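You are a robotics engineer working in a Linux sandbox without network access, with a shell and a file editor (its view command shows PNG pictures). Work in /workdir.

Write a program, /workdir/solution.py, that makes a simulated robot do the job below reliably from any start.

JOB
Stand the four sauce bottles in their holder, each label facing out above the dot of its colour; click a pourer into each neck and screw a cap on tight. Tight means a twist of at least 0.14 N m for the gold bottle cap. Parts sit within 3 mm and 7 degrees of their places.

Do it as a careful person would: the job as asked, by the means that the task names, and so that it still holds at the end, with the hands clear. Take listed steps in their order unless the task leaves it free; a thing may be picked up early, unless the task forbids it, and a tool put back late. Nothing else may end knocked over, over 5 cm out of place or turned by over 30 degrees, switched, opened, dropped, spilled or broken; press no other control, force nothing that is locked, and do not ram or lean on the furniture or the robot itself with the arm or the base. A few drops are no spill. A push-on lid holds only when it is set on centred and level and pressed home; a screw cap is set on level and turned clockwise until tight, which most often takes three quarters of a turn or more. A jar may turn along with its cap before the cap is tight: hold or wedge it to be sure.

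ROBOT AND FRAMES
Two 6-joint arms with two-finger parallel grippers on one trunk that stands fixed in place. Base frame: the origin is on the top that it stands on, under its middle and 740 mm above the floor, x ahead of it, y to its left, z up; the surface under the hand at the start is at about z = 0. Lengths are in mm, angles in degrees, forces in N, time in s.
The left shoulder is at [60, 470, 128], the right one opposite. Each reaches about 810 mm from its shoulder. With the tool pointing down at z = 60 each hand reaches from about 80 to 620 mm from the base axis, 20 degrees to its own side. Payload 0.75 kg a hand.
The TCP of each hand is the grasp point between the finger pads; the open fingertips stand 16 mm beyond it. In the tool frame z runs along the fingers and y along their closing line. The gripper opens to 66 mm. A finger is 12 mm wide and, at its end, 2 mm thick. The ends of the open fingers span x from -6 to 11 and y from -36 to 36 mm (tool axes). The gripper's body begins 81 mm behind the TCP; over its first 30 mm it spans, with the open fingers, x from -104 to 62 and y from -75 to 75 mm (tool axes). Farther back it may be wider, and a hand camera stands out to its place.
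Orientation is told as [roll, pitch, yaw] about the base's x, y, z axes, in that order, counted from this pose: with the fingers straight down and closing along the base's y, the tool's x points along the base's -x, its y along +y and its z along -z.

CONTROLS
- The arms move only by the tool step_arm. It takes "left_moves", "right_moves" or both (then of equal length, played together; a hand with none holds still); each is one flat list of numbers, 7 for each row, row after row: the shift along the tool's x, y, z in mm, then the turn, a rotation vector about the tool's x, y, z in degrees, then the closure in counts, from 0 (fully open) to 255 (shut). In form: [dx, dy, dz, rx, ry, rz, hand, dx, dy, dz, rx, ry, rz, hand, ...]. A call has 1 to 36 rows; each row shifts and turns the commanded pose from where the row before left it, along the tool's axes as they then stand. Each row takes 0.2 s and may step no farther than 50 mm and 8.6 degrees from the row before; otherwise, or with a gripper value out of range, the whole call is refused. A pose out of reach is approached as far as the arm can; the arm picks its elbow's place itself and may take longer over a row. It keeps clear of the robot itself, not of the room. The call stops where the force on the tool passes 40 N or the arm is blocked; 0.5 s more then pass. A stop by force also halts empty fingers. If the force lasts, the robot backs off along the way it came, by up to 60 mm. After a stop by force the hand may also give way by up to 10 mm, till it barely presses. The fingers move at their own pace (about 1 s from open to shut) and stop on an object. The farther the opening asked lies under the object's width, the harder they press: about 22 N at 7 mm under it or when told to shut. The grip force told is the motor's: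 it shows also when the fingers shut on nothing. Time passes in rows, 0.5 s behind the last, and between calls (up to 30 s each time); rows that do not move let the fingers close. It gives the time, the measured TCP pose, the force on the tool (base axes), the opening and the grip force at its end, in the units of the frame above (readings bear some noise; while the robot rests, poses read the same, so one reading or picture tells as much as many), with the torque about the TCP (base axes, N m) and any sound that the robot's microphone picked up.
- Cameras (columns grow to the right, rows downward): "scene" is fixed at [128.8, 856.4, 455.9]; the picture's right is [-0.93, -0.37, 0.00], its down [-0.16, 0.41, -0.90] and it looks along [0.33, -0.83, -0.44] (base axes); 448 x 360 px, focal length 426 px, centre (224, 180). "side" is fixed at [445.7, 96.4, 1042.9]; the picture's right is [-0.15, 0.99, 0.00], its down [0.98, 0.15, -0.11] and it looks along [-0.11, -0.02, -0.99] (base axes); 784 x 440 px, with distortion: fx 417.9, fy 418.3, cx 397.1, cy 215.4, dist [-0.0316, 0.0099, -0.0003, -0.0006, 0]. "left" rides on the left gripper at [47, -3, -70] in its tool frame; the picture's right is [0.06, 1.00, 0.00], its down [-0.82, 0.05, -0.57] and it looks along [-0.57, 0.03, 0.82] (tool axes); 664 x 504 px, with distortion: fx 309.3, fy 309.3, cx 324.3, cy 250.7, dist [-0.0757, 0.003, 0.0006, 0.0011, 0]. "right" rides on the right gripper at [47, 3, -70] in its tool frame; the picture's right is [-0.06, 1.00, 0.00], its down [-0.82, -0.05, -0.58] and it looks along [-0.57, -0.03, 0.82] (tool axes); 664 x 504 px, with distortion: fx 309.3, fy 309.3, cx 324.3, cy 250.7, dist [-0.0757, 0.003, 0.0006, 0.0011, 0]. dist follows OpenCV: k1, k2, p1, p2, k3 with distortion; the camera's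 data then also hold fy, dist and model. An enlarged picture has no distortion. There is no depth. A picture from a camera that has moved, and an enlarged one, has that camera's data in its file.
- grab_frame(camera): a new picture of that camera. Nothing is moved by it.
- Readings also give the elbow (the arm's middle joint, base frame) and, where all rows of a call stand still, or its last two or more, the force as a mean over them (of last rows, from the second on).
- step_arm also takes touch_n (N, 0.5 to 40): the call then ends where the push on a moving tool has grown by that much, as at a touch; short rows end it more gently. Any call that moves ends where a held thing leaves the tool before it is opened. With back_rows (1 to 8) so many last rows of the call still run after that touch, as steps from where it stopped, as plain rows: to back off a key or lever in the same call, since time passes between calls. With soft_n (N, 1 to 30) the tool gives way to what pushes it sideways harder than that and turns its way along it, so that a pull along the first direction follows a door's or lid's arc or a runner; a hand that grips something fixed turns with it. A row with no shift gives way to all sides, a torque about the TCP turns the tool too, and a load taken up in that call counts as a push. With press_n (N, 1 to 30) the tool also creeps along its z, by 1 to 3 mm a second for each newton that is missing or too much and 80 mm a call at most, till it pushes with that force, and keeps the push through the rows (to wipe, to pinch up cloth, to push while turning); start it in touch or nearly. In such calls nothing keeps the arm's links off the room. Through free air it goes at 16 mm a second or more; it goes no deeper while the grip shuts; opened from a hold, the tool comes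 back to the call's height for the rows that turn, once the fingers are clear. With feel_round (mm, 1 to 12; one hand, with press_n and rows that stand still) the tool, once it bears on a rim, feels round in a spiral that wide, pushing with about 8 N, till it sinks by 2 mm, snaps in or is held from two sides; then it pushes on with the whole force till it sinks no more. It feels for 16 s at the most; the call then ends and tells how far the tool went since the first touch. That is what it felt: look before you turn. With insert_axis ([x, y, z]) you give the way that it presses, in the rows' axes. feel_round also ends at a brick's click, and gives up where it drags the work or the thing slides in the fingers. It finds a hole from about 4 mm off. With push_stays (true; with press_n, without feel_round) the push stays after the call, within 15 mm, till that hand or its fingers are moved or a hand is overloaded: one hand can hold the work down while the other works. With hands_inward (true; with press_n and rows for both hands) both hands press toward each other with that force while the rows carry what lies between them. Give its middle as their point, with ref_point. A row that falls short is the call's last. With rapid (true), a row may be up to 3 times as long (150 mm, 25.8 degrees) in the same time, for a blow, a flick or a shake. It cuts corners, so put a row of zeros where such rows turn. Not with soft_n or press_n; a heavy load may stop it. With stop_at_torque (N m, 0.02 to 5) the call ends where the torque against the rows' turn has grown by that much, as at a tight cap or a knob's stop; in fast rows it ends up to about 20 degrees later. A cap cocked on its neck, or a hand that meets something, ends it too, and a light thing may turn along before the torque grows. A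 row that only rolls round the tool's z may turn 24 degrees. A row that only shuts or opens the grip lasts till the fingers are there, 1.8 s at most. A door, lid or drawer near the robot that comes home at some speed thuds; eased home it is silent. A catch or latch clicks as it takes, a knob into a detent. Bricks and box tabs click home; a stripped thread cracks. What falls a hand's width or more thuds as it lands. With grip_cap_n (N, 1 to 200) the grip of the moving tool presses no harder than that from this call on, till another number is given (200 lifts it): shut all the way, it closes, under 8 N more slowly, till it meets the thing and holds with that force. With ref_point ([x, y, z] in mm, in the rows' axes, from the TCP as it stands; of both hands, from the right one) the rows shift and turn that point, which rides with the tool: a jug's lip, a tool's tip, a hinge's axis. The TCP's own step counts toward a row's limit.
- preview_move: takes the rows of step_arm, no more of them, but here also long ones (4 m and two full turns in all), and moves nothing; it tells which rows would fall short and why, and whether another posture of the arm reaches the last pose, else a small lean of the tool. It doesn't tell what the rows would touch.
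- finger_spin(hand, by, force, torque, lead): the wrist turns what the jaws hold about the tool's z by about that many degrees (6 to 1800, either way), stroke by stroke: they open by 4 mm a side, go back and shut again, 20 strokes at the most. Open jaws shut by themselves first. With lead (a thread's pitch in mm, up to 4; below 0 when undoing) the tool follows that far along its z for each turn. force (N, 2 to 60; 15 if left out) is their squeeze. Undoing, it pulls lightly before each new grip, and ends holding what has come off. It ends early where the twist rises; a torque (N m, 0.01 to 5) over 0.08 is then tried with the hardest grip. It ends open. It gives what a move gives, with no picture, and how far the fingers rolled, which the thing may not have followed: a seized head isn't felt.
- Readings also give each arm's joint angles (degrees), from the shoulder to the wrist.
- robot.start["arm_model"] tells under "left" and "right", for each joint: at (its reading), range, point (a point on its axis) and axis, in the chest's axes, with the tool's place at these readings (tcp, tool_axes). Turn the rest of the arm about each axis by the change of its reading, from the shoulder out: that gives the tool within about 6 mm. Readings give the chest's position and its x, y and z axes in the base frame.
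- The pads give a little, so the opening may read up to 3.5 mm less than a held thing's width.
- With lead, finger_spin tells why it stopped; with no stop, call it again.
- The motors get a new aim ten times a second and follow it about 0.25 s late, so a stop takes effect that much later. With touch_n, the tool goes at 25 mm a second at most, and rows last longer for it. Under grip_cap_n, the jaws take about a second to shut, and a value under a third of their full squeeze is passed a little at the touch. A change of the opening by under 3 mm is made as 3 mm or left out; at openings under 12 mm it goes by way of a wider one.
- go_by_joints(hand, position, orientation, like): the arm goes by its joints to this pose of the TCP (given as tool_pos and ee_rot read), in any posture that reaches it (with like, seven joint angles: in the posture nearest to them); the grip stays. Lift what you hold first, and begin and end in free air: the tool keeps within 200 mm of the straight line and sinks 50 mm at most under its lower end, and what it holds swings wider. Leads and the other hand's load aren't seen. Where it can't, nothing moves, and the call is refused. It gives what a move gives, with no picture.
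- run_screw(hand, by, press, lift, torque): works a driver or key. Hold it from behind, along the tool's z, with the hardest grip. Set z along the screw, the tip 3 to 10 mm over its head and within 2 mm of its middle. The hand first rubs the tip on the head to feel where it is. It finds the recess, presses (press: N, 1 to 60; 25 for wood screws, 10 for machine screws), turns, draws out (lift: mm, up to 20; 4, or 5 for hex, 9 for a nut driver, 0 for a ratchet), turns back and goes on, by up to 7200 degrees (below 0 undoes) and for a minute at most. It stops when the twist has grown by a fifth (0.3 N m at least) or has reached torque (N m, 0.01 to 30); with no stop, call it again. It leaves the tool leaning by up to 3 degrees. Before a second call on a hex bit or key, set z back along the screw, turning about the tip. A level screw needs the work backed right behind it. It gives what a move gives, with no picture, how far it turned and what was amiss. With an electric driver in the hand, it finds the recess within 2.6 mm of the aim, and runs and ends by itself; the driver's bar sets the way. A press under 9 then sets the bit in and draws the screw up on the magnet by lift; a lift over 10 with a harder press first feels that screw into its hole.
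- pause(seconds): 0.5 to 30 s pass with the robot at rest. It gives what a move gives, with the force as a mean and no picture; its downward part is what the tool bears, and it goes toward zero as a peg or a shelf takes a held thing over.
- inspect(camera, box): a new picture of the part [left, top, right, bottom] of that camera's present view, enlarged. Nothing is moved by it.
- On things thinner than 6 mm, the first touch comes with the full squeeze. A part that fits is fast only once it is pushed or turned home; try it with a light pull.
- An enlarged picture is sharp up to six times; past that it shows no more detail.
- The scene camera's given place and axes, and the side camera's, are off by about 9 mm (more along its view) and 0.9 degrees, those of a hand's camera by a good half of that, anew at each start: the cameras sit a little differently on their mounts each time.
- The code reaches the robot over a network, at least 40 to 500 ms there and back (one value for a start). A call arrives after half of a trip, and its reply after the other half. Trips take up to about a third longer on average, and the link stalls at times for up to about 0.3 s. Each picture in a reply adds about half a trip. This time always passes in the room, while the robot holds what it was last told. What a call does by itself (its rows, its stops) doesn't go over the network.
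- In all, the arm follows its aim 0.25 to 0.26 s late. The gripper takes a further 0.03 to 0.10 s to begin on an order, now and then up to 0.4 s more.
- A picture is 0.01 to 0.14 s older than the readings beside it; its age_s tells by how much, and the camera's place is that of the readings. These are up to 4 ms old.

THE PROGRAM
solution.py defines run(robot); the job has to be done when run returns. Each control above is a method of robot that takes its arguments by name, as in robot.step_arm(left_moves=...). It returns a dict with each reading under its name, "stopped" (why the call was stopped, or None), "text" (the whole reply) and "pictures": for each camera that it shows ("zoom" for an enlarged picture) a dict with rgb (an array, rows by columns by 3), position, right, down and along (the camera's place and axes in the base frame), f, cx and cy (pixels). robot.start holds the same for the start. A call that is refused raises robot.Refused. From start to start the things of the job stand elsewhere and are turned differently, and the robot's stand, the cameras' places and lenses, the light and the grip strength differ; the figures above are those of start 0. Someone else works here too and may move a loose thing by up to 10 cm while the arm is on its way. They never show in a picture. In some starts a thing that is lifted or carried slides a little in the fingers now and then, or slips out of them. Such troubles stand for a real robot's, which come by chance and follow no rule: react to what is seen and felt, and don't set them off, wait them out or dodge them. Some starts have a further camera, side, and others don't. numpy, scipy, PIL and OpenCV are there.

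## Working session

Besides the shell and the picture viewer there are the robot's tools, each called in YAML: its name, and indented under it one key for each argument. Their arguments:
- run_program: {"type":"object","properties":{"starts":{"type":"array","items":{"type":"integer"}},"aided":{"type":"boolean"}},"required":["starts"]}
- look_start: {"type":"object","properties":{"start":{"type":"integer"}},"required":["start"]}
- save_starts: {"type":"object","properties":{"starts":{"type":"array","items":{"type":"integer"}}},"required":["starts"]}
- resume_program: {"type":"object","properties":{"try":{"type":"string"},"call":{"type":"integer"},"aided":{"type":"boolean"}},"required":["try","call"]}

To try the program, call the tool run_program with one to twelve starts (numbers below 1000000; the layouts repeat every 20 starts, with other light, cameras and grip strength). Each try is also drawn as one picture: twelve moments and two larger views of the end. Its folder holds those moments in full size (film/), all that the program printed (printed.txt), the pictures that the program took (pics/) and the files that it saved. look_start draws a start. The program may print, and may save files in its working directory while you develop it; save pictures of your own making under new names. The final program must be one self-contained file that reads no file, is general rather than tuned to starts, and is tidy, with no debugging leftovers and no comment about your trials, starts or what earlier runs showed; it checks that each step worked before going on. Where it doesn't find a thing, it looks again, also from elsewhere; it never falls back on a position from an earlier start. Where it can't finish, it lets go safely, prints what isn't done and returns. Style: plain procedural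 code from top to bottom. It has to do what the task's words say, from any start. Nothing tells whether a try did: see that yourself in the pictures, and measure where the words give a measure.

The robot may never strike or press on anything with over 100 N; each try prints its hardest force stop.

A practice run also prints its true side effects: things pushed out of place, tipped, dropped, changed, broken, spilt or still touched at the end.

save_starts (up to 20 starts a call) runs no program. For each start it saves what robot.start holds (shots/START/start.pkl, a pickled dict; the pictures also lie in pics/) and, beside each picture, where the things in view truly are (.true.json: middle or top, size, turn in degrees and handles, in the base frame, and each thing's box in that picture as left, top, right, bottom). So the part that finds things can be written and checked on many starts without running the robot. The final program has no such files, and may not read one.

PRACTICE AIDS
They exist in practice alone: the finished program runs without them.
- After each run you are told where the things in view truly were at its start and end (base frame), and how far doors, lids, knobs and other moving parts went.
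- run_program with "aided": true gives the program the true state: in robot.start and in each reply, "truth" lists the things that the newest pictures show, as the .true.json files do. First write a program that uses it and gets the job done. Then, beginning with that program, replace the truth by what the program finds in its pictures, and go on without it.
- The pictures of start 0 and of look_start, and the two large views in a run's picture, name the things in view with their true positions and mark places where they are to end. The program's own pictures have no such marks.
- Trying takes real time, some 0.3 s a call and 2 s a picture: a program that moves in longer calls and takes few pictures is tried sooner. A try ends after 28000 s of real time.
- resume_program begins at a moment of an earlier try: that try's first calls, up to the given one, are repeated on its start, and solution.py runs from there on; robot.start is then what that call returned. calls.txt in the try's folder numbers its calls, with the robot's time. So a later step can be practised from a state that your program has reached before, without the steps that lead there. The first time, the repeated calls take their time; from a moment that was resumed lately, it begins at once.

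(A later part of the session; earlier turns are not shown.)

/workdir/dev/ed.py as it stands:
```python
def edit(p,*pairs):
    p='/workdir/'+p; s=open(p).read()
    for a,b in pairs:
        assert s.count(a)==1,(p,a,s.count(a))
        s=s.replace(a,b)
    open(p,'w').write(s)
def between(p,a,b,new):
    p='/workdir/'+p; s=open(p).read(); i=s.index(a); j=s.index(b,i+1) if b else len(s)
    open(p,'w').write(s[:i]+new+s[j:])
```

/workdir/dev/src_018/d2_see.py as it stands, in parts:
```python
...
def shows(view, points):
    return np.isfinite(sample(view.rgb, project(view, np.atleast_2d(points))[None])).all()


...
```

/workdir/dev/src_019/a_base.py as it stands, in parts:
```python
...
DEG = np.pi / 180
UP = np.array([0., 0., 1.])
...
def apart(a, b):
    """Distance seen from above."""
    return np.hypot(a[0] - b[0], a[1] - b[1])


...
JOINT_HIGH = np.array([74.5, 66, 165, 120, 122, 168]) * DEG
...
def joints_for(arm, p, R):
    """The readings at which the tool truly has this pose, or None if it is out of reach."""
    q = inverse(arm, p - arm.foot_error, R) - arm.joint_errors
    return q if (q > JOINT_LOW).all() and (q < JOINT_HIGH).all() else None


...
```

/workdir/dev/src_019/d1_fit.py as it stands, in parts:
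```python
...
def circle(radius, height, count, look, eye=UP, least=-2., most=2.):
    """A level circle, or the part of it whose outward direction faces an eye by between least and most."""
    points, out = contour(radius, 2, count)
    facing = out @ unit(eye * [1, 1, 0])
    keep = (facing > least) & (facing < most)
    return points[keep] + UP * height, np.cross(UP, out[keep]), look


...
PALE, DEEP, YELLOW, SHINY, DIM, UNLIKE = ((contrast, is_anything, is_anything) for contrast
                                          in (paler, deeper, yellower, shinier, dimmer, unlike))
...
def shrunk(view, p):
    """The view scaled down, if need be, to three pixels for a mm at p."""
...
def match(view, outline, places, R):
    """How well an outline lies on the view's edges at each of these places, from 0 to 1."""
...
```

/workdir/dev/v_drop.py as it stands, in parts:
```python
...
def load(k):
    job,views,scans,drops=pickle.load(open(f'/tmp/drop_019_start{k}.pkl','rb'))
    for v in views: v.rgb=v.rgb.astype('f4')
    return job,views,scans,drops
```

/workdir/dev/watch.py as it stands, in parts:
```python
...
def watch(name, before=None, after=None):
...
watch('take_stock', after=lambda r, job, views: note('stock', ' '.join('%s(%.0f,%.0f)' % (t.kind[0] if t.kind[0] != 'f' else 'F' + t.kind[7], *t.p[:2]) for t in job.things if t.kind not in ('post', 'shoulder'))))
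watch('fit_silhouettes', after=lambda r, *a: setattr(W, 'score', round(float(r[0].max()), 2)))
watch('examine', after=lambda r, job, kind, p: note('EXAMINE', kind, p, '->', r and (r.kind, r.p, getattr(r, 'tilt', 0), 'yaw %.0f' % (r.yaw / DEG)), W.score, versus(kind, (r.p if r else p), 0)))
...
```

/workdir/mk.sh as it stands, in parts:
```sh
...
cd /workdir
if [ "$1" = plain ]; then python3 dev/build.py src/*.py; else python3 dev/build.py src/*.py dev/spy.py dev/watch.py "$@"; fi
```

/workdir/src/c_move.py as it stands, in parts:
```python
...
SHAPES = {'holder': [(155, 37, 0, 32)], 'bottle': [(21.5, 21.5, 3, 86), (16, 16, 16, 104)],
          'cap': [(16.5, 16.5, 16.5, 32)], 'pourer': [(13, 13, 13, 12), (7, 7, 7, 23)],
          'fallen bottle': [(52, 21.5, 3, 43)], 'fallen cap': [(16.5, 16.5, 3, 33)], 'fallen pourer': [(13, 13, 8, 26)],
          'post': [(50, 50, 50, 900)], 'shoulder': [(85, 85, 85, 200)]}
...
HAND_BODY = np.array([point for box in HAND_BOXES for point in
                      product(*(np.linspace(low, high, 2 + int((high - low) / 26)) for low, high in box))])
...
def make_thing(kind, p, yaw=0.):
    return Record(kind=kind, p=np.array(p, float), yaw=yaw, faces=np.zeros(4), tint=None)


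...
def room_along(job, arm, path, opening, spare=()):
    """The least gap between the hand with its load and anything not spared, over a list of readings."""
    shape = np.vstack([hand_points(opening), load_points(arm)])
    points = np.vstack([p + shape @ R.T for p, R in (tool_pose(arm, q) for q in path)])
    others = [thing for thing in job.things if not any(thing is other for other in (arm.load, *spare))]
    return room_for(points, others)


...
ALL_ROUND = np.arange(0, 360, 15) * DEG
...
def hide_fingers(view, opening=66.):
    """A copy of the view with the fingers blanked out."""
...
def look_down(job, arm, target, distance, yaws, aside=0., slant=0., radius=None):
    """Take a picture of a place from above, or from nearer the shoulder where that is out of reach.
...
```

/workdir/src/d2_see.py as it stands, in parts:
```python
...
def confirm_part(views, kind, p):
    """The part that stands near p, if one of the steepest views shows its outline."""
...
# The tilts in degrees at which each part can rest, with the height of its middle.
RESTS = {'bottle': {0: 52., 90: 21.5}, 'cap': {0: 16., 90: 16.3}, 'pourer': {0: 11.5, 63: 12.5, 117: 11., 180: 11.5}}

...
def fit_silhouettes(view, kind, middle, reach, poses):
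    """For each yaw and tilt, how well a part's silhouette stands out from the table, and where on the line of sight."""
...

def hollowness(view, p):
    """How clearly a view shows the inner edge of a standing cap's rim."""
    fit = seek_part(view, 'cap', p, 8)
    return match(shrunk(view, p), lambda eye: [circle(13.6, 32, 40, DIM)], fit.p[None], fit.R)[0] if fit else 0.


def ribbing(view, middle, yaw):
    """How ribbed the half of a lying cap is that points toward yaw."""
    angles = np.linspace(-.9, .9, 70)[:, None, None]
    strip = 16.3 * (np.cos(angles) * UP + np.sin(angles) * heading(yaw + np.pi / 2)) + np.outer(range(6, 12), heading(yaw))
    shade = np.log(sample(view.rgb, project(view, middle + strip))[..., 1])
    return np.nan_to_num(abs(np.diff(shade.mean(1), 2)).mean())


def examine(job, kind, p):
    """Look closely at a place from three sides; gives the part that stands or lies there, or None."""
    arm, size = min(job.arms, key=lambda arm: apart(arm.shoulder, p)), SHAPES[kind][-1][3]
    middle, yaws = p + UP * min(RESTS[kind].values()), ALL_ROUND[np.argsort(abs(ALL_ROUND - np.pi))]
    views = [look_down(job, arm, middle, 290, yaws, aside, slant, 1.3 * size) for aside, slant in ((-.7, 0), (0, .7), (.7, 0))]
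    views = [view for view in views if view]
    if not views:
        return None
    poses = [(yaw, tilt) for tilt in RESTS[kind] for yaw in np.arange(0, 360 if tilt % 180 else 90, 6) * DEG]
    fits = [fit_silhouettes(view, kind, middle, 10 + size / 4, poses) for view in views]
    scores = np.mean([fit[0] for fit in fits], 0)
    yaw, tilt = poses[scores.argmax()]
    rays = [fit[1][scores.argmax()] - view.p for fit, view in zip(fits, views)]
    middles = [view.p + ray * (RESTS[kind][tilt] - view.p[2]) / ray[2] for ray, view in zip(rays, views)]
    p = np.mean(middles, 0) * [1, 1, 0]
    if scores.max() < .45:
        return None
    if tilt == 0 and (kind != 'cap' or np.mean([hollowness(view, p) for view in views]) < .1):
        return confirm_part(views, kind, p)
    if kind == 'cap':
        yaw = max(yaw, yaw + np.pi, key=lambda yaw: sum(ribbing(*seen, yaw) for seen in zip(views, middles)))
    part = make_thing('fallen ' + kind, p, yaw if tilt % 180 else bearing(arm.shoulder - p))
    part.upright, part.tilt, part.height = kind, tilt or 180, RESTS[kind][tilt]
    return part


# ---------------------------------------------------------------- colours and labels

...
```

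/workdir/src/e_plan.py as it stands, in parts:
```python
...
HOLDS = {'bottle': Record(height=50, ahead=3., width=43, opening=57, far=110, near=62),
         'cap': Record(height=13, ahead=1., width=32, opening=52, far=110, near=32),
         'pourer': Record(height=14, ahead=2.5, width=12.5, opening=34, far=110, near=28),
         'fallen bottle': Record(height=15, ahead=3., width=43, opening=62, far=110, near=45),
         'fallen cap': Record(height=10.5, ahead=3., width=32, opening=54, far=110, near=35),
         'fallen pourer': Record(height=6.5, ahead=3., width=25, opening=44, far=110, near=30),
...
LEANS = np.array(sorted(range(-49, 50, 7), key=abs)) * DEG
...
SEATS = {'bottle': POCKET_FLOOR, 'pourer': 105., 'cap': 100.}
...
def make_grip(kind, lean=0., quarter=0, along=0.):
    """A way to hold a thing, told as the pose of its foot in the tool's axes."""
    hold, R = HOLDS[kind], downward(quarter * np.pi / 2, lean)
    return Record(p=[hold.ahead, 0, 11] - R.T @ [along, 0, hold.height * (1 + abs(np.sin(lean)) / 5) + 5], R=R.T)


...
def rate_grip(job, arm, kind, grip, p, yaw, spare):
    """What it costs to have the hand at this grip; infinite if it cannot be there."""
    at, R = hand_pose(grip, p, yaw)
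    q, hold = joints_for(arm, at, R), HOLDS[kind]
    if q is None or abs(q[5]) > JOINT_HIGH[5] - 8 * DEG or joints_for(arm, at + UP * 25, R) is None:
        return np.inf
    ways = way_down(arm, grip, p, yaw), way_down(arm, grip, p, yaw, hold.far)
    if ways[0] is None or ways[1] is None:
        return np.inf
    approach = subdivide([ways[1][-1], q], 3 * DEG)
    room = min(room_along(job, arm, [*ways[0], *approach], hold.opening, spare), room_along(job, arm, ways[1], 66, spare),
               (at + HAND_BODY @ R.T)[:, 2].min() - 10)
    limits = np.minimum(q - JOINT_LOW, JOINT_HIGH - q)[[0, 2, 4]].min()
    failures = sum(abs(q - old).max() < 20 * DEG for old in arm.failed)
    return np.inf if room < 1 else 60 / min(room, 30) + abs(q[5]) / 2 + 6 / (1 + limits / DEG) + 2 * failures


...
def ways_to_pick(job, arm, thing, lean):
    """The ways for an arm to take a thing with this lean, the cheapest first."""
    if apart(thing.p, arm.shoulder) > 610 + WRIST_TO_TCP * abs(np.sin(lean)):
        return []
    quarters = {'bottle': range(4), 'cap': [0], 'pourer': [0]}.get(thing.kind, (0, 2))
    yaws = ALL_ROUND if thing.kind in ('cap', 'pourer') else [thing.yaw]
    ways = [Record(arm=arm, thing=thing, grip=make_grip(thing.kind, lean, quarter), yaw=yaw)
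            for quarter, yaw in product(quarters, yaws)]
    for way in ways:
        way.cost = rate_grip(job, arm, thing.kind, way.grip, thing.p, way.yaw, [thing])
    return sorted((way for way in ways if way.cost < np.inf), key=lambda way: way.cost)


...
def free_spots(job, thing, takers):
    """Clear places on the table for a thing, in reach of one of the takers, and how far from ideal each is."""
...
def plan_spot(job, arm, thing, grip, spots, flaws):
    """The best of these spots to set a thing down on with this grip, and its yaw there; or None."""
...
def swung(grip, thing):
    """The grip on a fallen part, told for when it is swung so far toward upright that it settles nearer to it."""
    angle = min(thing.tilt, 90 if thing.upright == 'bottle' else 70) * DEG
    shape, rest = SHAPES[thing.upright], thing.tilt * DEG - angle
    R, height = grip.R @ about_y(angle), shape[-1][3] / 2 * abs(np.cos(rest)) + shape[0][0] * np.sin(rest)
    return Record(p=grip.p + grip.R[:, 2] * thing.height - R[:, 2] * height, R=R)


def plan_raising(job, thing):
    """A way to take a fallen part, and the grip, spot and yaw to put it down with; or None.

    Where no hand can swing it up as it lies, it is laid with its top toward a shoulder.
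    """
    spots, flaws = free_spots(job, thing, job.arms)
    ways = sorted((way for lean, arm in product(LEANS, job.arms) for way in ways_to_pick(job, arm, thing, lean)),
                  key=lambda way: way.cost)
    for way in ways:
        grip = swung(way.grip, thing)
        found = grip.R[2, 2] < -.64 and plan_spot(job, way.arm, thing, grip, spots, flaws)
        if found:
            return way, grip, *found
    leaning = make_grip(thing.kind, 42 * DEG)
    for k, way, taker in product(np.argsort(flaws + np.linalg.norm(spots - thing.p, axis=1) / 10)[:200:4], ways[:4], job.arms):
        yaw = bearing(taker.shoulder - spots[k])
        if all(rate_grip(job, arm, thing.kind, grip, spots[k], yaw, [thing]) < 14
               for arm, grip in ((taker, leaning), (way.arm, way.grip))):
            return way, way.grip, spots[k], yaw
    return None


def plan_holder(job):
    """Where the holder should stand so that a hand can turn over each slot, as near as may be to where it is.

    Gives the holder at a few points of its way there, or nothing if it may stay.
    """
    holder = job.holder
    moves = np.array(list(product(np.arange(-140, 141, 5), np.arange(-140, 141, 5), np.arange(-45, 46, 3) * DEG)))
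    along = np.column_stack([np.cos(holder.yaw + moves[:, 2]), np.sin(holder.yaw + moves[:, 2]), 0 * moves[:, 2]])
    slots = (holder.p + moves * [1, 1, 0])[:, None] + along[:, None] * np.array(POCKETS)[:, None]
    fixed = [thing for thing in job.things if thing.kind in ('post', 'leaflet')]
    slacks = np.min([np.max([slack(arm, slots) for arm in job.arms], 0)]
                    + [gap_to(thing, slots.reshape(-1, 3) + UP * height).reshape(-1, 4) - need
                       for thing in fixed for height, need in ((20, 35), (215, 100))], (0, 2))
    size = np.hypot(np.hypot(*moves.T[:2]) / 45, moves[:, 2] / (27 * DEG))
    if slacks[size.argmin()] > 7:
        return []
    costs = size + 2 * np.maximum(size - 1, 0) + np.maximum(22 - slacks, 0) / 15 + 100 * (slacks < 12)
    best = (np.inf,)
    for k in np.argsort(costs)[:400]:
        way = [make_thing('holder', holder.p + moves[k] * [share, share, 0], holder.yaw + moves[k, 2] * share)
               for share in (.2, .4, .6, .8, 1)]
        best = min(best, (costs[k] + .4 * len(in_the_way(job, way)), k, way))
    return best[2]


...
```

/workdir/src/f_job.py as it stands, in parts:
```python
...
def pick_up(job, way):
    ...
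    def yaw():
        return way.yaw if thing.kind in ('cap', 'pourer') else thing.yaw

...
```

```bash
cd /workdir && cat > /tmp/e.py <<'EOF'
exec(open('/workdir/dev/ed.py').read())
edit('src/c_move.py',
("yaw=yaw, faces=np.zeros(4), tint=None)","yaw=yaw, round=kind in ('cap', 'pourer'), faces=np.zeros(4), tint=None)"))
between('src/d2_see.py','def hollowness(view, p):','def ribbing','''def shows_hole(view, kind, p):
    """How clearly a view shows the hole at the upper end of a pourer or cap that stands near p."""
    hole = circle(3.3, 23, 20, DIM) if kind == 'pourer' else circle(13.6, 32, 40, DIM)
    places = p * [1, 1, 0] + np.array(list(product(np.arange(-5, 6) / 2, np.arange(-5, 6) / 2, (0,))))
    return match(shrunk(view, p), lambda eye: [hole], places, np.eye(3)).max()


''')
between('src/d2_see.py','def examine(job, kind, p):','# ---------------------------------------------------------------- colours and labels','''def tell_rest(views, kind, p):
    """How well the best pose for a part near p fits these views, and its place, yaw and tilt."""
    middle, size = p + UP * min(RESTS[kind].values()), SHAPES[kind][-1][3]
    poses = [(yaw * DEG, tilt) for tilt in RESTS[kind] for yaw in (range(0, 360, 6) if tilt % 180 else (0, 22, 45, 67))]
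    fits = [fit_silhouettes(view, kind, middle, 10 + size / 4, poses) for view in views]
    scores = np.mean([fit[0] for fit in fits], 0)
    yaw, tilt = poses[scores.argmax()]
    rays = [fit[1][scores.argmax()] - view.p for fit, view in zip(fits, views)]
    middles = [view.p + ray * (RESTS[kind][tilt] - view.p[2]) / ray[2] for ray, view in zip(rays, views)]
    if kind != 'bottle':
        if np.mean([shows_hole(view, kind, middle) for view, middle in zip(views, middles)]) > .5:
            tilt = 180 if kind == 'cap' else 0
        elif kind == 'pourer':
            tilt = tilt or 180
        elif tilt:
            yaw = max(yaw, yaw + np.pi, key=lambda yaw: sum(ribbing(*seen, yaw) for seen in zip(views, middles)))
    return scores.max(), np.mean(middles, 0) * [1, 1, 0], yaw, tilt


def examine(job, kind, p):
    """Look closely at a place from three sides; gives the part that stands or lies there, or None."""
    arm, yaws = min(job.arms, key=lambda arm: apart(arm.shoulder, p)), ALL_ROUND[np.argsort(abs(ALL_ROUND - np.pi))]
    views = [look_down(job, arm, p + UP * 20, 290, yaws, aside, slant, 1.3 * SHAPES[kind][-1][3])
             for aside, slant in ((-.7, 0), (0, .7), (.7, 0))]
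    views = [view for view in views if view]
    score, p, yaw, tilt = tell_rest(views, kind, p) if views else (0, p, 0, 0)
    if score < .45:
        return None
    if tilt == 0:
        return confirm_part(views, kind, p)
    part = make_thing('fallen ' + kind, p, yaw)
    part.upright, part.tilt, part.height, part.round = kind, tilt, RESTS[kind][tilt], tilt == 180
    return part


''')
edit('src/d2_see.py',("'cap': {0: 16., 90: 16.3}, 'pourer'","'cap': {0: 16., 90: 16.3, 180: 16.},\n         'pourer'"),
("""        elif kind == 'pourer':
            tilt = tilt or 180
        elif tilt:
""","""        elif tilt % 180 == 0:
            tilt = 0 if kind == 'cap' else 180
        elif kind == 'cap':
"""))
edit('src/e_plan.py',
("""    quarters = {'bottle': range(4), 'cap': [0], 'pourer': [0]}.get(thing.kind, (0, 2))
    yaws = ALL_ROUND if thing.kind in ('cap', 'pourer') else [thing.yaw]
""","""    quarters, yaws = ([0], ALL_ROUND) if thing.round else (range(0, 4, 1 if thing.kind == 'bottle' else 2), [thing.yaw])
"""))
between('src/e_plan.py','def plan_raising(job, thing):','def plan_holder(job):','''def plan_raising(job, thing):
    """A way to take a fallen part, and the grip, spot and yaw to put it down with; or None.

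    Where no hand can swing it up as it lies, it is first laid where one can.
    """
    spots, flaws = free_spots(job, thing, job.arms)
    ways = sorted((way for lean, arm in product(LEANS, job.arms) for way in ways_to_pick(job, arm, thing, lean)[:2]),
                  key=lambda way: way.cost)
    for way in ways:
        grip = swung(way.grip, thing)
        found = grip.R[2, 2] < -.64 and plan_spot(job, way.arm, thing, grip, spots, flaws)
        if found:
            return way, grip, *found
    leaning = make_grip(thing.kind, 42 * DEG)
    for k, yaw in product(np.argsort(flaws + np.linalg.norm(spots - thing.p, axis=1) / 10)[:200:8], ALL_ROUND):
        if min(rate_grip(job, taker, thing.kind, leaning, spots[k], yaw, [thing]) for taker in job.arms) < 12:
            for way in ways[:4]:
                if rate_grip(job, way.arm, thing.kind, way.grip, spots[k], yaw, [thing]) < 9:
                    return way, way.grip, spots[k], yaw
    return None


''')
edit('src/f_job.py',("way.yaw if thing.kind in ('cap', 'pourer') else thing.yaw","way.yaw if thing.round else thing.yaw"))
edit('dev/watch.py',("watch('fit_silhouettes',","watch('tell_rest', after=lambda r, *a: setattr(W, 'score', round(float(r[0]), 2)))\nwatch('fit_silhouettes',"))
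EOF
python3 /tmp/e.py
cat > /tmp/d.py <<'EOF'
exec(open('/workdir/dev/v_drop.py').read())
import time
for k in (0,3,9,14,18,36):
    job,views,scans,drops=load(k)
    job.things=[t for t in job.things if t.kind not in SEATS]
    tr={}
    for v in views:
        if v.n>=scans[0]:
            for t in v.truth: tr[(t.kind,tuple(t.raw['centre']))]=t
    things=[t for t in tr.values() if t.kind in SEATS]
    for t in things:
        if t.tilt: t.kind='fallen '+t.kind; t.p[2]=0
    job.things+=things
    for n,kind in drops:
        vs=[v for v in views if v.n<=n][-1:]+[v for v in views if v.n>n][:2]
        say=[l for l in open(f'/workdir/runs/019_start{k}/say.txt') if l.startswith('%d DROPPED'%n)][0]
        p=np.array(re.search(r'-> \[(.*?)\]',say).group(1).split(),float)*[1,1,0]; tilt=int(re.search(r'tilt (\d+) yaw',say).group(1))
        vs=[hide_fingers(v) for v in vs if shows(v,p)]
        sc,q,yaw,tl=tell_rest(vs,kind,p+[3,-3,0])
        s='%d %s true %d -> %d %s score %.2f d %.0f hole %.2f'%(k,kind,tilt,tl,'' if tl==tilt else 'WRONG',sc,apart(p,q),np.mean([shows_hole(v,kind,q) for v in vs]))
        own=[t for t in things if apart(t.p,p)<10 and t.tilt]
        if tl and own:
            part=own[0]; part.kind='fallen '+kind; part.yaw=yaw; part.upright,part.tilt,part.height,part.round=kind,tl,RESTS[kind][tl],tl==180
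            t0=time.time(); plan=plan_raising(job,part)
            s+=' at %s yaw %.0f plan %s %.1fs'%(part.p[:2].round(),yaw/DEG,plan and (plan[0].arm.name,round(np.arccos(-plan[0].grip.R[2,2])/DEG),round(np.arccos(-plan[1].R[2,2])/DEG),'relay' if plan[1] is plan[0].grip else 'swing',round(float(plan[0].cost),1)),time.time()-t0)
        print(s,flush=True)
EOF
timeout 560 python3 /tmp/d.py
```

```text
0 pourer true 0 -> 0  score 0.96 d 1 hole 1.00
0 pourer true 180 -> 180  score 0.94 d 1 hole 0.01 at [543. 432.] yaw 22 plan ('left', 35, 35, 'swing', 3.5) 15.0s
0 pourer true 117 -> 117  score 0.90 d 2 hole 0.14 at [203. 282.] yaw 240 plan ('left', 21, 49, 'swing', 3.1) 0.6s
0 cap true 90 -> 90  score 0.72 d 3 hole 0.08 at [ 326. -518.] yaw 84 plan ('right', 35, 35, 'swing', 3.4) 14.2s
0 cap true 180 -> 180  score 0.83 d 2 hole 0.75 at [312. 300.] yaw 0 plan ('left', 35, 35, 'swing', 3.8) 28.9s
0 cap true 180 -> 180  score 0.87 d 1 hole 0.82 at [376. -52.] yaw 22 plan ('right', 35, 35, 'swing', 3.1) 26.4s
0 cap true 180 -> 180  score 0.68 d 1 hole 0.67 at [376. -52.] yaw 22 plan ('right', 35, 35, 'swing', 3.1) 25.5s
0 bottle true 0 -> 0  score 0.73 d 3 hole 0.30
0 bottle true 90 -> 90  score 0.78 d 2 hole 0.15 at [442. 424.] yaw 162 plan ('left', 35, 35, 'relay', 3.3) 0.3s
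3 pourer true 0 -> 0  score 0.95 d 1 hole 1.00
3 pourer true 0 -> 0  score 0.94 d 1 hole 1.00
3 pourer true 63 -> 63  score 0.89 d 1 hole -0.00 at [299. 429.] yaw 156 plan ('left', 14, 14, 'relay', 2.3) 13.4s
3 cap true 90 -> 90  score 0.84 d 2 hole 0.01 at [ 427. -361.] yaw 198 plan ('right', 7, 7, 'relay', 3.0) 0.4s
3 cap true 90 -> 90  score 0.74 d 2 hole -0.01 at [ 249. -419.] yaw 0 plan ('right', 7, 7, 'relay', 2.8) 0.3s
3 cap true 90 -> 90  score 0.82 d 2 hole 0.03 at [ 345. -260.] yaw 240 plan ('right', 35, 35, 'swing', 6.8) 11.7s
3 cap true 180 -> 180  score 0.85 d 2 hole 0.85 at [ 414. -150.] yaw 0 plan ('right', 35, 35, 'swing', 3.1) 23.4s
3 bottle true 90 -> 90  score 0.78 d 1 hole 0.04 at [454. 414.] yaw 180 plan ('left', 14, 14, 'relay', 2.2) 0.2s
3 bottle true 0 -> 0  score 0.73 d 2 hole 0.29
9 pourer true 0 -> 0  score 0.89 d 1 hole 1.00
9 pourer true 0 -> 0  score 0.94 d 2 hole 1.00
9 pourer true 117 -> 117  score 0.88 d 2 hole 0.10 at [359. 438.] yaw 96 plan ('left', 28, 42, 'swing', 2.6) 0.7s
9 pourer true 63 -> 63  score 0.89 d 1 hole 0.30 at [395. 242.] yaw 354 plan ('left', 21, 42, 'swing', 2.3) 0.8s
9 cap true 90 -> 90  score 0.80 d 3 hole 0.03 at [ 392. -253.] yaw 210 plan ('right', 28, 28, 'relay', 2.8) 5.1s
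9 cap true 90 -> 90  score 0.88 d 5 hole 0.23 at [ 439. -411.] yaw 288 plan ('right', 28, 42, 'swing', 2.6) 0.7s
9 cap true 180 -> 180  score 0.90 d 3 hole 0.71 at [ 292. -202.] yaw 22 plan ('right', 35, 35, 'swing', 3.2) 24.7s
9 cap true 180 -> 180  score 0.90 d 3 hole 0.72 at [ 379. -315.] yaw 22 plan ('right', 35, 35, 'swing', 3.2) 27.2s
9 bottle true 90 -> 90  score 0.61 d 2 hole -0.01 at [323. -97.] yaw 180 plan None 6.7s
9 bottle true 90 -> 90  score 0.74 d 2 hole 0.15 at [286. 354.] yaw 162 plan ('left', 0, 0, 'relay', 2.3) 0.2s
14 pourer true 117 -> 117  score 0.87 d 1 hole 0.26
14 pourer true 63 -> 63  score 0.89 d 0 hole 0.29 at [321. 320.] yaw 12 plan ('left', 28, 35, 'swing', 4.7) 9.4s
14 pourer true 63 -> 63  score 0.86 d 2 hole 0.23 at [466. 306.] yaw 270 plan ('left', 7, 7, 'relay', 6.0) 0.5s
14 pourer true 0 -> 0  score 0.92 d 1 hole 1.00
14 cap true 180 -> 90 WRONG score 0.61 d 7 hole 0.31 at [ 553. -344.] yaw 348 plan ('right', 21, 49, 'swing', 2.8) 0.8s
14 cap true 0 -> 0  score 0.94 d 2 hole 0.35
14 cap true 90 -> 90  score 0.80 d 1 hole -0.00 at [ 283. -130.] yaw 102 plan ('right', 7, 7, 'relay', 2.7) 8.6s
14 cap true 180 -> 180  score 0.82 d 2 hole 0.83 at [ 309. -191.] yaw 138 plan ('right', 35, 35, 'swing', 3.2) 30.7s
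14 bottle true 90 -> 90  score 0.77 d 0 hole -0.00 at [321. 320.] yaw 162 plan ('left', 21, 21, 'relay', 6.9) 0.2s
14 bottle true 0 -> 0  score 0.79 d 1 hole 0.49
18 pourer true 0 -> 0  score 0.86 d 2 hole 0.88
18 pourer true 117 -> 117  score 0.91 d 3 hole 0.06 at [186. 294.] yaw 144 plan ('left', 7, 7, 'relay', 2.4) 3.0s
18 pourer true 117 -> 117  score 0.68 d 6 hole 0.10 at [446. 310.] yaw 288 plan ('left', 0, 0, 'relay', 3.4) 7.7s
18 cap true 90 -> 90  score 0.82 d 6 hole 0.01 at [ 349. -121.] yaw 216 plan ('right', 21, 49, 'swing', 3.7) 11.5s
18 cap true 180 -> 180  score 0.82 d 10 hole 0.80 at [ 321. -419.] yaw 0 plan ('right', 35, 35, 'swing', 3.4) 23.6s
18 cap true 180 -> 180  score 0.88 d 3 hole 0.60 at [202. 206.] yaw 0 plan ('left', 35, 35, 'swing', 3.5) 18.8s
18 bottle true 0 -> 0  score 0.78 d 4 hole 0.59
18 bottle true 90 -> 90  score 0.80 d 9 hole 0.18 at [ 366. -323.] yaw 144 plan ('right', 42, 48, 'swing', 3.5) 0.9s
36 pourer true 117 -> 117  score 0.88 d 2 hole 0.09 at [388. 385.] yaw 342 plan ('left', 21, 49, 'swing', 2.2) 0.5s
36 pourer true 0 -> 0  score 0.91 d 2 hole 1.00
36 pourer true 117 -> 117  score 0.88 d 2 hole 0.10 at [340. 259.] yaw 48 plan ('left', 28, 42, 'swing', 2.6) 0.8s
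36 cap true 0 -> 0  score 0.86 d 1 hole -0.00
36 cap true 90 -> 90  score 0.65 d 3 hole -0.00 at [ 269. -176.] yaw 240 plan None 7.6s
36 cap true 180 -> 180  score 0.87 d 2 hole 0.84 at [ 389. -272.] yaw 22 plan ('right', 35, 35, 'swing', 3.2) 32.1s
36 bottle true 0 -> 0  score 0.80 d 3 hole 0.53
36 bottle true 90 -> 90  score 0.85 d 2 hole 0.14 at [275. 172.] yaw 120 plan ('left', 7, 7, 'relay', 2.3) 0.3s
```

```bash
cd /workdir && python3 - <<'EOF'
exec(open('/workdir/dev/ed.py').read())
edit('src/e_plan.py',
("""    q, hold = joints_for(arm, at, R), HOLDS[kind]
    if q is None or abs(q[5]) > JOINT_HIGH[5] - 8 * DEG or joints_for(arm, at + UP * 25, R) is None:
""","""    q, hold, floor = joints_for(arm, at, R), HOLDS[kind], (at + HAND_BODY @ R.T)[:, 2].min() - 10
    if q is None or floor < 1 or abs(q[5]) > JOINT_HIGH[5] - 8 * DEG or joints_for(arm, at + UP * 25, R) is None:
"""),
("""room_along(job, arm, ways[1], 66, spare),
               (at + HAND_BODY @ R.T)[:, 2].min() - 10)
""","""room_along(job, arm, ways[1], 66, spare), floor)
"""))
EOF
python3 dev/build.py src/*.py dev/spy.py dev/watch.py dev/t_drop.py
```

```text
(no output)
```

run_program:
  starts: [0,2,9,14,16,36]
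  aided: true

```text
start 0: the program ran to its end; ended at 1937 s after 853 calls; force stops 0; side effects: none; picture: runs/020_start0/film.png
truly, at the start (base frame, mm): oak bottle holder middle [279.0, 167.0, 16.0], turned 5.0 degrees; chocolate sauce bottle middle [382.0, 40.0, 52.0], turned -35.0 degrees; raspberry sauce bottle middle [415.0, 331.0, 52.0], turned 150.0 degrees; lemon sauce bottle middle [423.0, -207.0, 52.0], turned -32.0 degrees; blueberry sauce bottle middle [668.0, 256.0, 52.0], turned -114.0 degrees; white pourer middle [203.0, 404.0, 12.0], turned -167.0 degrees; white pourer middle [549.0, 384.0, 12.0], turned 173.0 degrees; white pourer middle [486.0, 223.0, 12.0], turned 14.0 degrees; white pourer middle [332.0, 301.0, 12.0], turned -139.0 degrees; gold bottle cap middle [474.0, 54.0, 16.0], turned 38.0 degrees; gold bottle cap middle [381.0, -50.0, 16.0], turned 118.0 degrees; gold bottle cap middle [279.0, -246.0, 16.0], turned -43.0 degrees; gold bottle cap middle [311.0, -62.0, 16.0], turned -65.0 degrees; bottling leaflet middle [650.0, -5.0, 133.0], turned -93.0 degrees
truly, at the end (base frame, mm): oak bottle holder middle [279.0, 167.0, 16.0], turned 5.0 degrees; chocolate sauce bottle middle [163.0, 280.0, 22.0], turned -26.0 degrees; raspberry sauce bottle middle [415.0, 331.0, 52.0], turned 150.0 degrees; lemon sauce bottle middle [428.0, -91.0, 22.0], turned -145.0 degrees; blueberry sauce bottle middle [668.0, 256.0, 52.0], turned -114.0 degrees; white pourer middle [203.0, 404.0, 12.0], turned -167.0 degrees; white pourer middle [261.0, 48.0, 12.0], turned 20.0 degrees; white pourer middle [501.0, 416.0, 12.0], turned -109.0 degrees; white pourer middle [332.0, 301.0, 12.0], turned -139.0 degrees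; gold bottle cap middle [335.0, 406.0, 16.0], turned -135.0 degrees; gold bottle cap middle [409.0, -351.0, 16.0], turned -1.0 degrees; gold bottle cap middle [279.0, -246.0, 16.0], turned -43.0 degrees; gold bottle cap middle [311.0, -62.0, 16.0], turned -65.0 degrees
troubles: []

start 2: the program ran to its end; ended at 1485 s after 715 calls; force stops 0; side effects: none; picture: runs/020_start2/film.png
truly, at the start (base frame, mm): oak bottle holder middle [171.0, 112.0, 16.0], turned -1.0 degrees; chocolate sauce bottle middle [187.0, -353.0, 52.0], turned -65.0 degrees; raspberry sauce bottle middle [510.0, 341.0, 52.0], turned -9.0 degrees; lemon sauce bottle middle [547.0, -321.0, 52.0], turned 50.0 degrees; blueberry sauce bottle middle [463.0, 201.0, 52.0], turned 132.0 degrees; white pourer middle [457.0, 5.0, 12.0], turned -152.0 degrees; white pourer middle [220.0, 237.0, 12.0], turned -147.0 degrees; white pourer middle [322.0, -93.0, 12.0], turned -121.0 degrees; white pourer middle [383.0, 307.0, 12.0], turned 101.0 degrees; gold bottle cap middle [289.0, -4.0, 16.0], turned 139.0 degrees; gold bottle cap middle [301.0, -266.0, 16.0], turned 0.0 degrees; gold bottle cap middle [373.0, -32.0, 16.0], turned 26.0 degrees; gold bottle cap middle [164.0, -44.0, 16.0], turned -152.0 degrees; bottling leaflet middle [608.0, -38.0, 133.0], turned -91.0 degrees
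truly, at the end (base frame, mm): oak bottle holder middle [171.0, 112.0, 16.0], turned -1.0 degrees; chocolate sauce bottle middle [307.0, -313.0, 22.0], turned 165.0 degrees; raspberry sauce bottle middle [510.0, 341.0, 52.0], turned -9.0 degrees; lemon sauce bottle middle [547.0, -321.0, 52.0], turned 50.0 degrees; blueberry sauce bottle middle [351.0, 400.0, 52.0], turned -91.0 degrees; white pourer middle [457.0, 5.0, 12.0], turned -152.0 degrees; white pourer middle [258.0, 243.0, 12.0], turned 93.0 degrees; white pourer middle [215.0, -123.0, 12.0], turned -139.0 degrees; white pourer middle [383.0, 307.0, 12.0], turned 101.0 degrees; gold bottle cap middle [389.0, -391.0, 17.0], turned 75.0 degrees; gold bottle cap middle [269.0, -155.0, 16.0], turned -101.0 degrees; gold bottle cap middle [373.0, -32.0, 16.0], turned 26.0 degrees; gold bottle cap middle [164.0, -44.0, 16.0], turned -152.0 degrees
truly, parts that move: pink mailer left inner wall turns from 90 (shut) to 0 (open) degrees: 0 at the start, 0 to 0 on the way, 0 at the end
troubles: ['it found no way there; nothing moved', 'it found no way there; nothing moved', 'it found no way there; nothing moved', 'it found no way there; nothing moved', 'it found no way there; nothing moved', 'it found no way there; nothing moved', 'it found no way there; nothing moved', 'it found no way there; nothing moved', 'it found no way there; nothing moved', 'it found no way there; nothing moved', 'it found no way there; nothing moved', 'it found no way there; nothing moved']

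start 9: the program ran to its end; ended at 704 s after 371 calls; force stops 0; side effects: none; picture: runs/020_start9/film.png
truly, at the start (base frame, mm): oak bottle holder middle [363.0, 92.0, 16.0], turned -178.0 degrees; chocolate sauce bottle middle [464.0, -81.0, 52.0], turned -111.0 degrees; raspberry sauce bottle middle [307.0, 229.0, 52.0], turned -2.0 degrees; lemon sauce bottle middle [327.0, -41.0, 52.0], turned -138.0 degrees; blueberry sauce bottle middle [578.0, 361.0, 52.0], turned 180.0 degrees; white pourer middle [439.0, 320.0, 12.0], turned 42.0 degrees; white pourer middle [247.0, 365.0, 12.0], turned 27.0 degrees; white pourer middle [459.0, 188.0, 12.0], turned -54.0 degrees; white pourer middle [473.0, 384.0, 12.0], turned -5.0 degrees; gold bottle cap middle [448.0, -278.0, 16.0], turned -41.0 degrees; gold bottle cap middle [497.0, -150.0, 16.0], turned 88.0 degrees; gold bottle cap middle [321.0, -271.0, 16.0], turned -73.0 degrees; gold bottle cap middle [355.0, -122.0, 16.0], turned 46.0 degrees; bottling leaflet middle [652.0, 69.0, 133.0], turned -91.0 degrees
truly, at the end (base frame, mm): oak bottle holder middle [363.0, 92.0, 16.0], turned -178.0 degrees; chocolate sauce bottle middle [446.0, -351.0, 22.0], turned 21.0 degrees; raspberry sauce bottle middle [307.0, 229.0, 52.0], turned -2.0 degrees; lemon sauce bottle middle [373.0, -163.0, 22.0], turned -171.0 degrees; blueberry sauce bottle middle [578.0, 361.0, 52.0], turned 180.0 degrees; white pourer middle [167.0, 156.0, 12.0], turned -138.0 degrees; white pourer middle [272.0, 403.0, 11.0], turned 0.0 degrees; white pourer middle [459.0, 188.0, 12.0], turned -54.0 degrees; white pourer middle [473.0, 384.0, 12.0], turned -5.0 degrees; gold bottle cap middle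 [450.0, -243.0, 16.0], turned -54.0 degrees; gold bottle cap middle [497.0, -150.0, 16.0], turned 88.0 degrees; gold bottle cap middle [287.0, -235.0, 17.0], turned 32.0 degrees; gold bottle cap middle [257.0, -326.0, 17.0], turned -122.0 degrees
troubles: ['it found no way there; nothing moved', 'it found no way there; nothing moved', 'it found no way there; nothing moved', 'it found no way there; nothing moved', 'it found no way there; nothing moved', 'it found no way there; nothing moved', 'it found no way there; nothing moved', 'it found no way there; nothing moved', 'it found no way there; nothing moved', 'it found no way there; nothing moved', 'it found no way there; nothing moved', 'it found no way there; nothing moved', 'it found no way there; nothing moved', 'it found no way there; nothing moved']

start 14: the program ran to its end; ended at 4128 s after 1747 calls; force stops 4, the hardest at 51 N; side effects: bottle cap on the floor; picture: runs/020_start14/film.png
truly, at the start (base frame, mm): oak bottle holder middle [230.0, 187.0, 16.0], turned 3.0 degrees; chocolate sauce bottle middle [298.0, 35.0, 52.0], turned 6.0 degrees; raspberry sauce bottle middle [150.0, 320.0, 52.0], turned -72.0 degrees; lemon sauce bottle middle [365.0, -39.0, 52.0], turned -35.0 degrees; blueberry sauce bottle middle [483.0, 417.0, 52.0], turned 152.0 degrees; white pourer middle [311.0, 398.0, 12.0], turned 176.0 degrees; white pourer middle [410.0, 418.0, 12.0], turned 81.0 degrees; white pourer middle [236.0, 315.0, 12.0], turned -72.0 degrees; white pourer middle [362.0, 399.0, 12.0], turned 81.0 degrees; gold bottle cap middle [206.0, -69.0, 16.0], turned -66.0 degrees; gold bottle cap middle [178.0, -269.0, 16.0], turned 8.0 degrees; gold bottle cap middle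 [381.0, -134.0, 16.0], turned 125.0 degrees; gold bottle cap middle [316.0, -333.0, 16.0], turned 0.0 degrees; bottling leaflet middle [555.0, 66.0, 133.0], turned -89.0 degrees
truly, at the end (base frame, mm): oak bottle holder middle [230.0, 187.0, 16.0], turned 3.0 degrees; chocolate sauce bottle middle [298.0, 35.0, 52.0], turned 6.0 degrees; raspberry sauce bottle middle [150.0, 320.0, 52.0], turned -72.0 degrees; lemon sauce bottle middle [256.0, -150.0, 26.0], turned 151.0 degrees; blueberry sauce bottle middle [485.0, 365.0, 52.0], turned 76.0 degrees; white pourer middle [280.0, 247.0, 13.0], turned 2.0 degrees; white pourer middle [411.0, 422.0, 12.0], turned 82.0 degrees; white pourer middle [236.0, 315.0, 12.0], turned -72.0 degrees; white pourer middle [350.0, 352.0, 12.0], turned -179.0 degrees; gold bottle cap middle [344.0, -271.0, 16.0], turned -23.0 degrees; gold bottle cap middle [178.0, -269.0, 16.0], turned 8.0 degrees; gold bottle cap middle [-343.0, -194.0, -723.0], turned -128.0 degrees; gold bottle cap middle [316.0, -333.0, 16.0], turned 0.0 degrees
troubles: ['the right arm was stopped: stopped in row 18 (right hand): the force on the tool passed its limit at 51 N (the readings are from after the stop); the commanded pose is now the measured one', 'the fingers missed a fallen bottle', 'the left arm was stopped: stopped in row 20 (left hand): the force on the tool passed its limit at 40 N (the readings are from after the stop); the commanded pose is now the measured one', 'the fingers missed a fallen bottle', 'the fingers missed a fallen bottle', 'the fingers missed a fallen bottle', 'the fingers missed a fallen bottle', 'the right arm was stopped: stopped in row 19 (right hand): the force on the tool passed its limit at 46 N (the readings are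 from after the stop); the commanded pose is now the measured one', 'the fingers missed a fallen bottle']

start 16: the program ran to its end; ended at 3488 s after 1560 calls; force stops 2, the hardest at 51 N; side effects: none; picture: runs/020_start16/film.png
truly, at the start (base frame, mm): oak bottle holder middle [222.0, -17.0, 16.0], turned -4.0 degrees; chocolate sauce bottle middle [441.0, -401.0, 52.0], turned -54.0 degrees; raspberry sauce bottle middle [259.0, 97.0, 52.0], turned -77.0 degrees; lemon sauce bottle middle [168.0, -303.0, 52.0], turned 66.0 degrees; blueberry sauce bottle middle [97.0, 257.0, 52.0], turned 26.0 degrees; white pourer middle [228.0, 170.0, 12.0], turned -41.0 degrees; white pourer middle [375.0, 255.0, 12.0], turned 107.0 degrees; white pourer middle [300.0, 250.0, 12.0], turned 162.0 degrees; white pourer middle [132.0, 126.0, 12.0], turned -75.0 degrees; gold bottle cap middle [316.0, -295.0, 16.0], turned -141.0 degrees; gold bottle cap middle [211.0, -207.0, 16.0], turned 93.0 degrees; gold bottle cap middle [353.0, -382.0, 16.0], turned 31.0 degrees; gold bottle cap middle [126.0, -171.0, 16.0], turned -134.0 degrees; bottling leaflet middle [537.0, -7.0, 133.0], turned -88.0 degrees
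truly, at the end (base frame, mm): oak bottle holder middle [222.0, -17.0, 16.0], turned -4.0 degrees; chocolate sauce bottle middle [375.0, -369.0, 22.0], turned -20.0 degrees; raspberry sauce bottle middle [218.0, 127.0, 22.0], turned -3.0 degrees; lemon sauce bottle middle [168.0, -303.0, 52.0], turned 66.0 degrees; blueberry sauce bottle middle [97.0, 257.0, 52.0], turned 26.0 degrees; white pourer middle [149.0, 141.0, 11.0], turned 112.0 degrees; white pourer middle [323.0, 398.0, 12.0], turned -135.0 degrees; white pourer middle [413.0, 413.0, 12.0], turned 46.0 degrees; white pourer middle [131.0, 124.0, 12.0], turned -74.0 degrees; gold bottle cap middle [316.0, -295.0, 16.0], turned -141.0 degrees; gold bottle cap middle [269.0, -131.0, 16.0], turned -26.0 degrees; gold bottle cap middle [277.0, -367.0, 17.0], turned -43.0 degrees; gold bottle cap middle [126.0, -171.0, 16.0], turned -134.0 degrees
troubles: ['a fallen bottle is not where it was', 'the right arm was stopped: stopped in row 21 (right hand): the force on the tool passed its limit at 51 N (the readings are from after the stop); the commanded pose is now the measured one', 'the right arm was stopped: stopped in row 21 (right hand): the force on the tool passed its limit at 48 N (the readings are from after the stop); the commanded pose is now the measured one']

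start 36: the program ran to its end; ended at 3532 s after 1407 calls; force stops 14, the hardest at 66 N; side effects: none; picture: runs/020_start36/film.png
truly, at the start (base frame, mm): oak bottle holder middle [222.0, -17.0, 16.0], turned -4.0 degrees; chocolate sauce bottle middle [441.0, -401.0, 52.0], turned -54.0 degrees; raspberry sauce bottle middle [259.0, 97.0, 52.0], turned -77.0 degrees; lemon sauce bottle middle [168.0, -303.0, 52.0], turned 66.0 degrees; blueberry sauce bottle middle [97.0, 257.0, 52.0], turned 26.0 degrees; white pourer middle [228.0, 170.0, 12.0], turned -41.0 degrees; white pourer middle [375.0, 254.0, 12.0], turned 107.0 degrees; white pourer middle [300.0, 249.0, 12.0], turned 162.0 degrees; white pourer middle [132.0, 126.0, 12.0], turned -75.0 degrees; gold bottle cap middle [316.0, -295.0, 16.0], turned -141.0 degrees; gold bottle cap middle [211.0, -207.0, 16.0], turned 93.0 degrees; gold bottle cap middle [353.0, -382.0, 16.0], turned 31.0 degrees; gold bottle cap middle [126.0, -171.0, 16.0], turned -134.0 degrees; bottling leaflet middle [537.0, -8.0, 133.0], turned -88.0 degrees
truly, at the end (base frame, mm): oak bottle holder middle [222.0, -17.0, 16.0], turned -4.0 degrees; chocolate sauce bottle middle [564.0, -306.0, 22.0], turned -170.0 degrees; raspberry sauce bottle middle [259.0, 97.0, 52.0], turned -77.0 degrees; lemon sauce bottle middle [434.0, -367.0, 22.0], turned -117.0 degrees; blueberry sauce bottle middle [97.0, 257.0, 52.0], turned 26.0 degrees; white pourer middle [293.0, 384.0, 12.0], turned -75.0 degrees; white pourer middle [426.0, 353.0, 12.0], turned 151.0 degrees; white pourer middle [300.0, 249.0, 12.0], turned 162.0 degrees; white pourer middle [132.0, 126.0, 12.0], turned -75.0 degrees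; gold bottle cap middle [294.0, -238.0, 17.0], turned 165.0 degrees; gold bottle cap middle [267.0, -164.0, 17.0], turned 49.0 degrees; gold bottle cap middle [353.0, -382.0, 16.0], turned 31.0 degrees; gold bottle cap middle [126.0, -171.0, 16.0], turned -134.0 degrees
ne', 'the right arm was stopped: stopped in row 22 (right hand): the force on the tool passed its limit at 59 N (the readings are from after the stop); the commanded pose is now the measured one', 'the right arm was stopped: stopped in row 22 (right hand): the force on the tool passed its limit at 60 N (the readings are from after the stop); the commanded pose is now the measured one', 'the right arm was stopped: stopped in row 22 (right hand): the force on the tool passed its limit at 66 N (the readings are from after the stop); the commanded pose is now the measured one', 'the right arm was stopped: stopped in row 21 (right hand): the force on the tool passed its limit at 46 N (the readings are from after the stop); the commanded pose is now the measured one', 'the right arm was stopped: stopped in row 22 (right hand): the force on the tool passed its limit at 53 N (the readings are from after the stop); the commanded pose is now the measured one', 'the right arm was stopped: stopped in row 22 (right hand): the force on the tool passed its limit at 59 N (the readings are from after the stop); the commanded pose is now the measured one', 'the right arm was stopped: stopped in row 21 (right hand): the force on the tool passed its limit at 47 N (the readings are from after the stop); the commanded pose is now the measured one', 'the right arm was stopped: stopped in row 22 (right hand): the force on the tool passed its limit at 46 N (the readings are from after the stop); the commanded pose is now the measured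 one', 'the right arm was stopped: stopped in row 22 (right hand): the force on the tool passed its limit at 63 N (the readings are from after the stop); the commanded pose is now the measured one', 'the right arm was stopped: stopped in row 22 (right hand): the force on the tool passed its limit at 50 N (the readings are from after the stop); the commanded pose is now the measured one', 'the right arm was stopped: stopped in row 22 (right hand): the force on the tool passed its limit at 46 N (the readings are from after the stop); the commanded pose is now the measured one', 'the right arm was stopped: stopped in row 5 (right hand): the force on the tool passed its limit at 40 N (the readings are from after the stop); the commanded pose is now the measured one', 'the right arm was stopped: stopped in row 22 (right hand): the force on the tool passed its limit at 47 N (the readings are from after the stop); the commanded pose is now the measured one']
```

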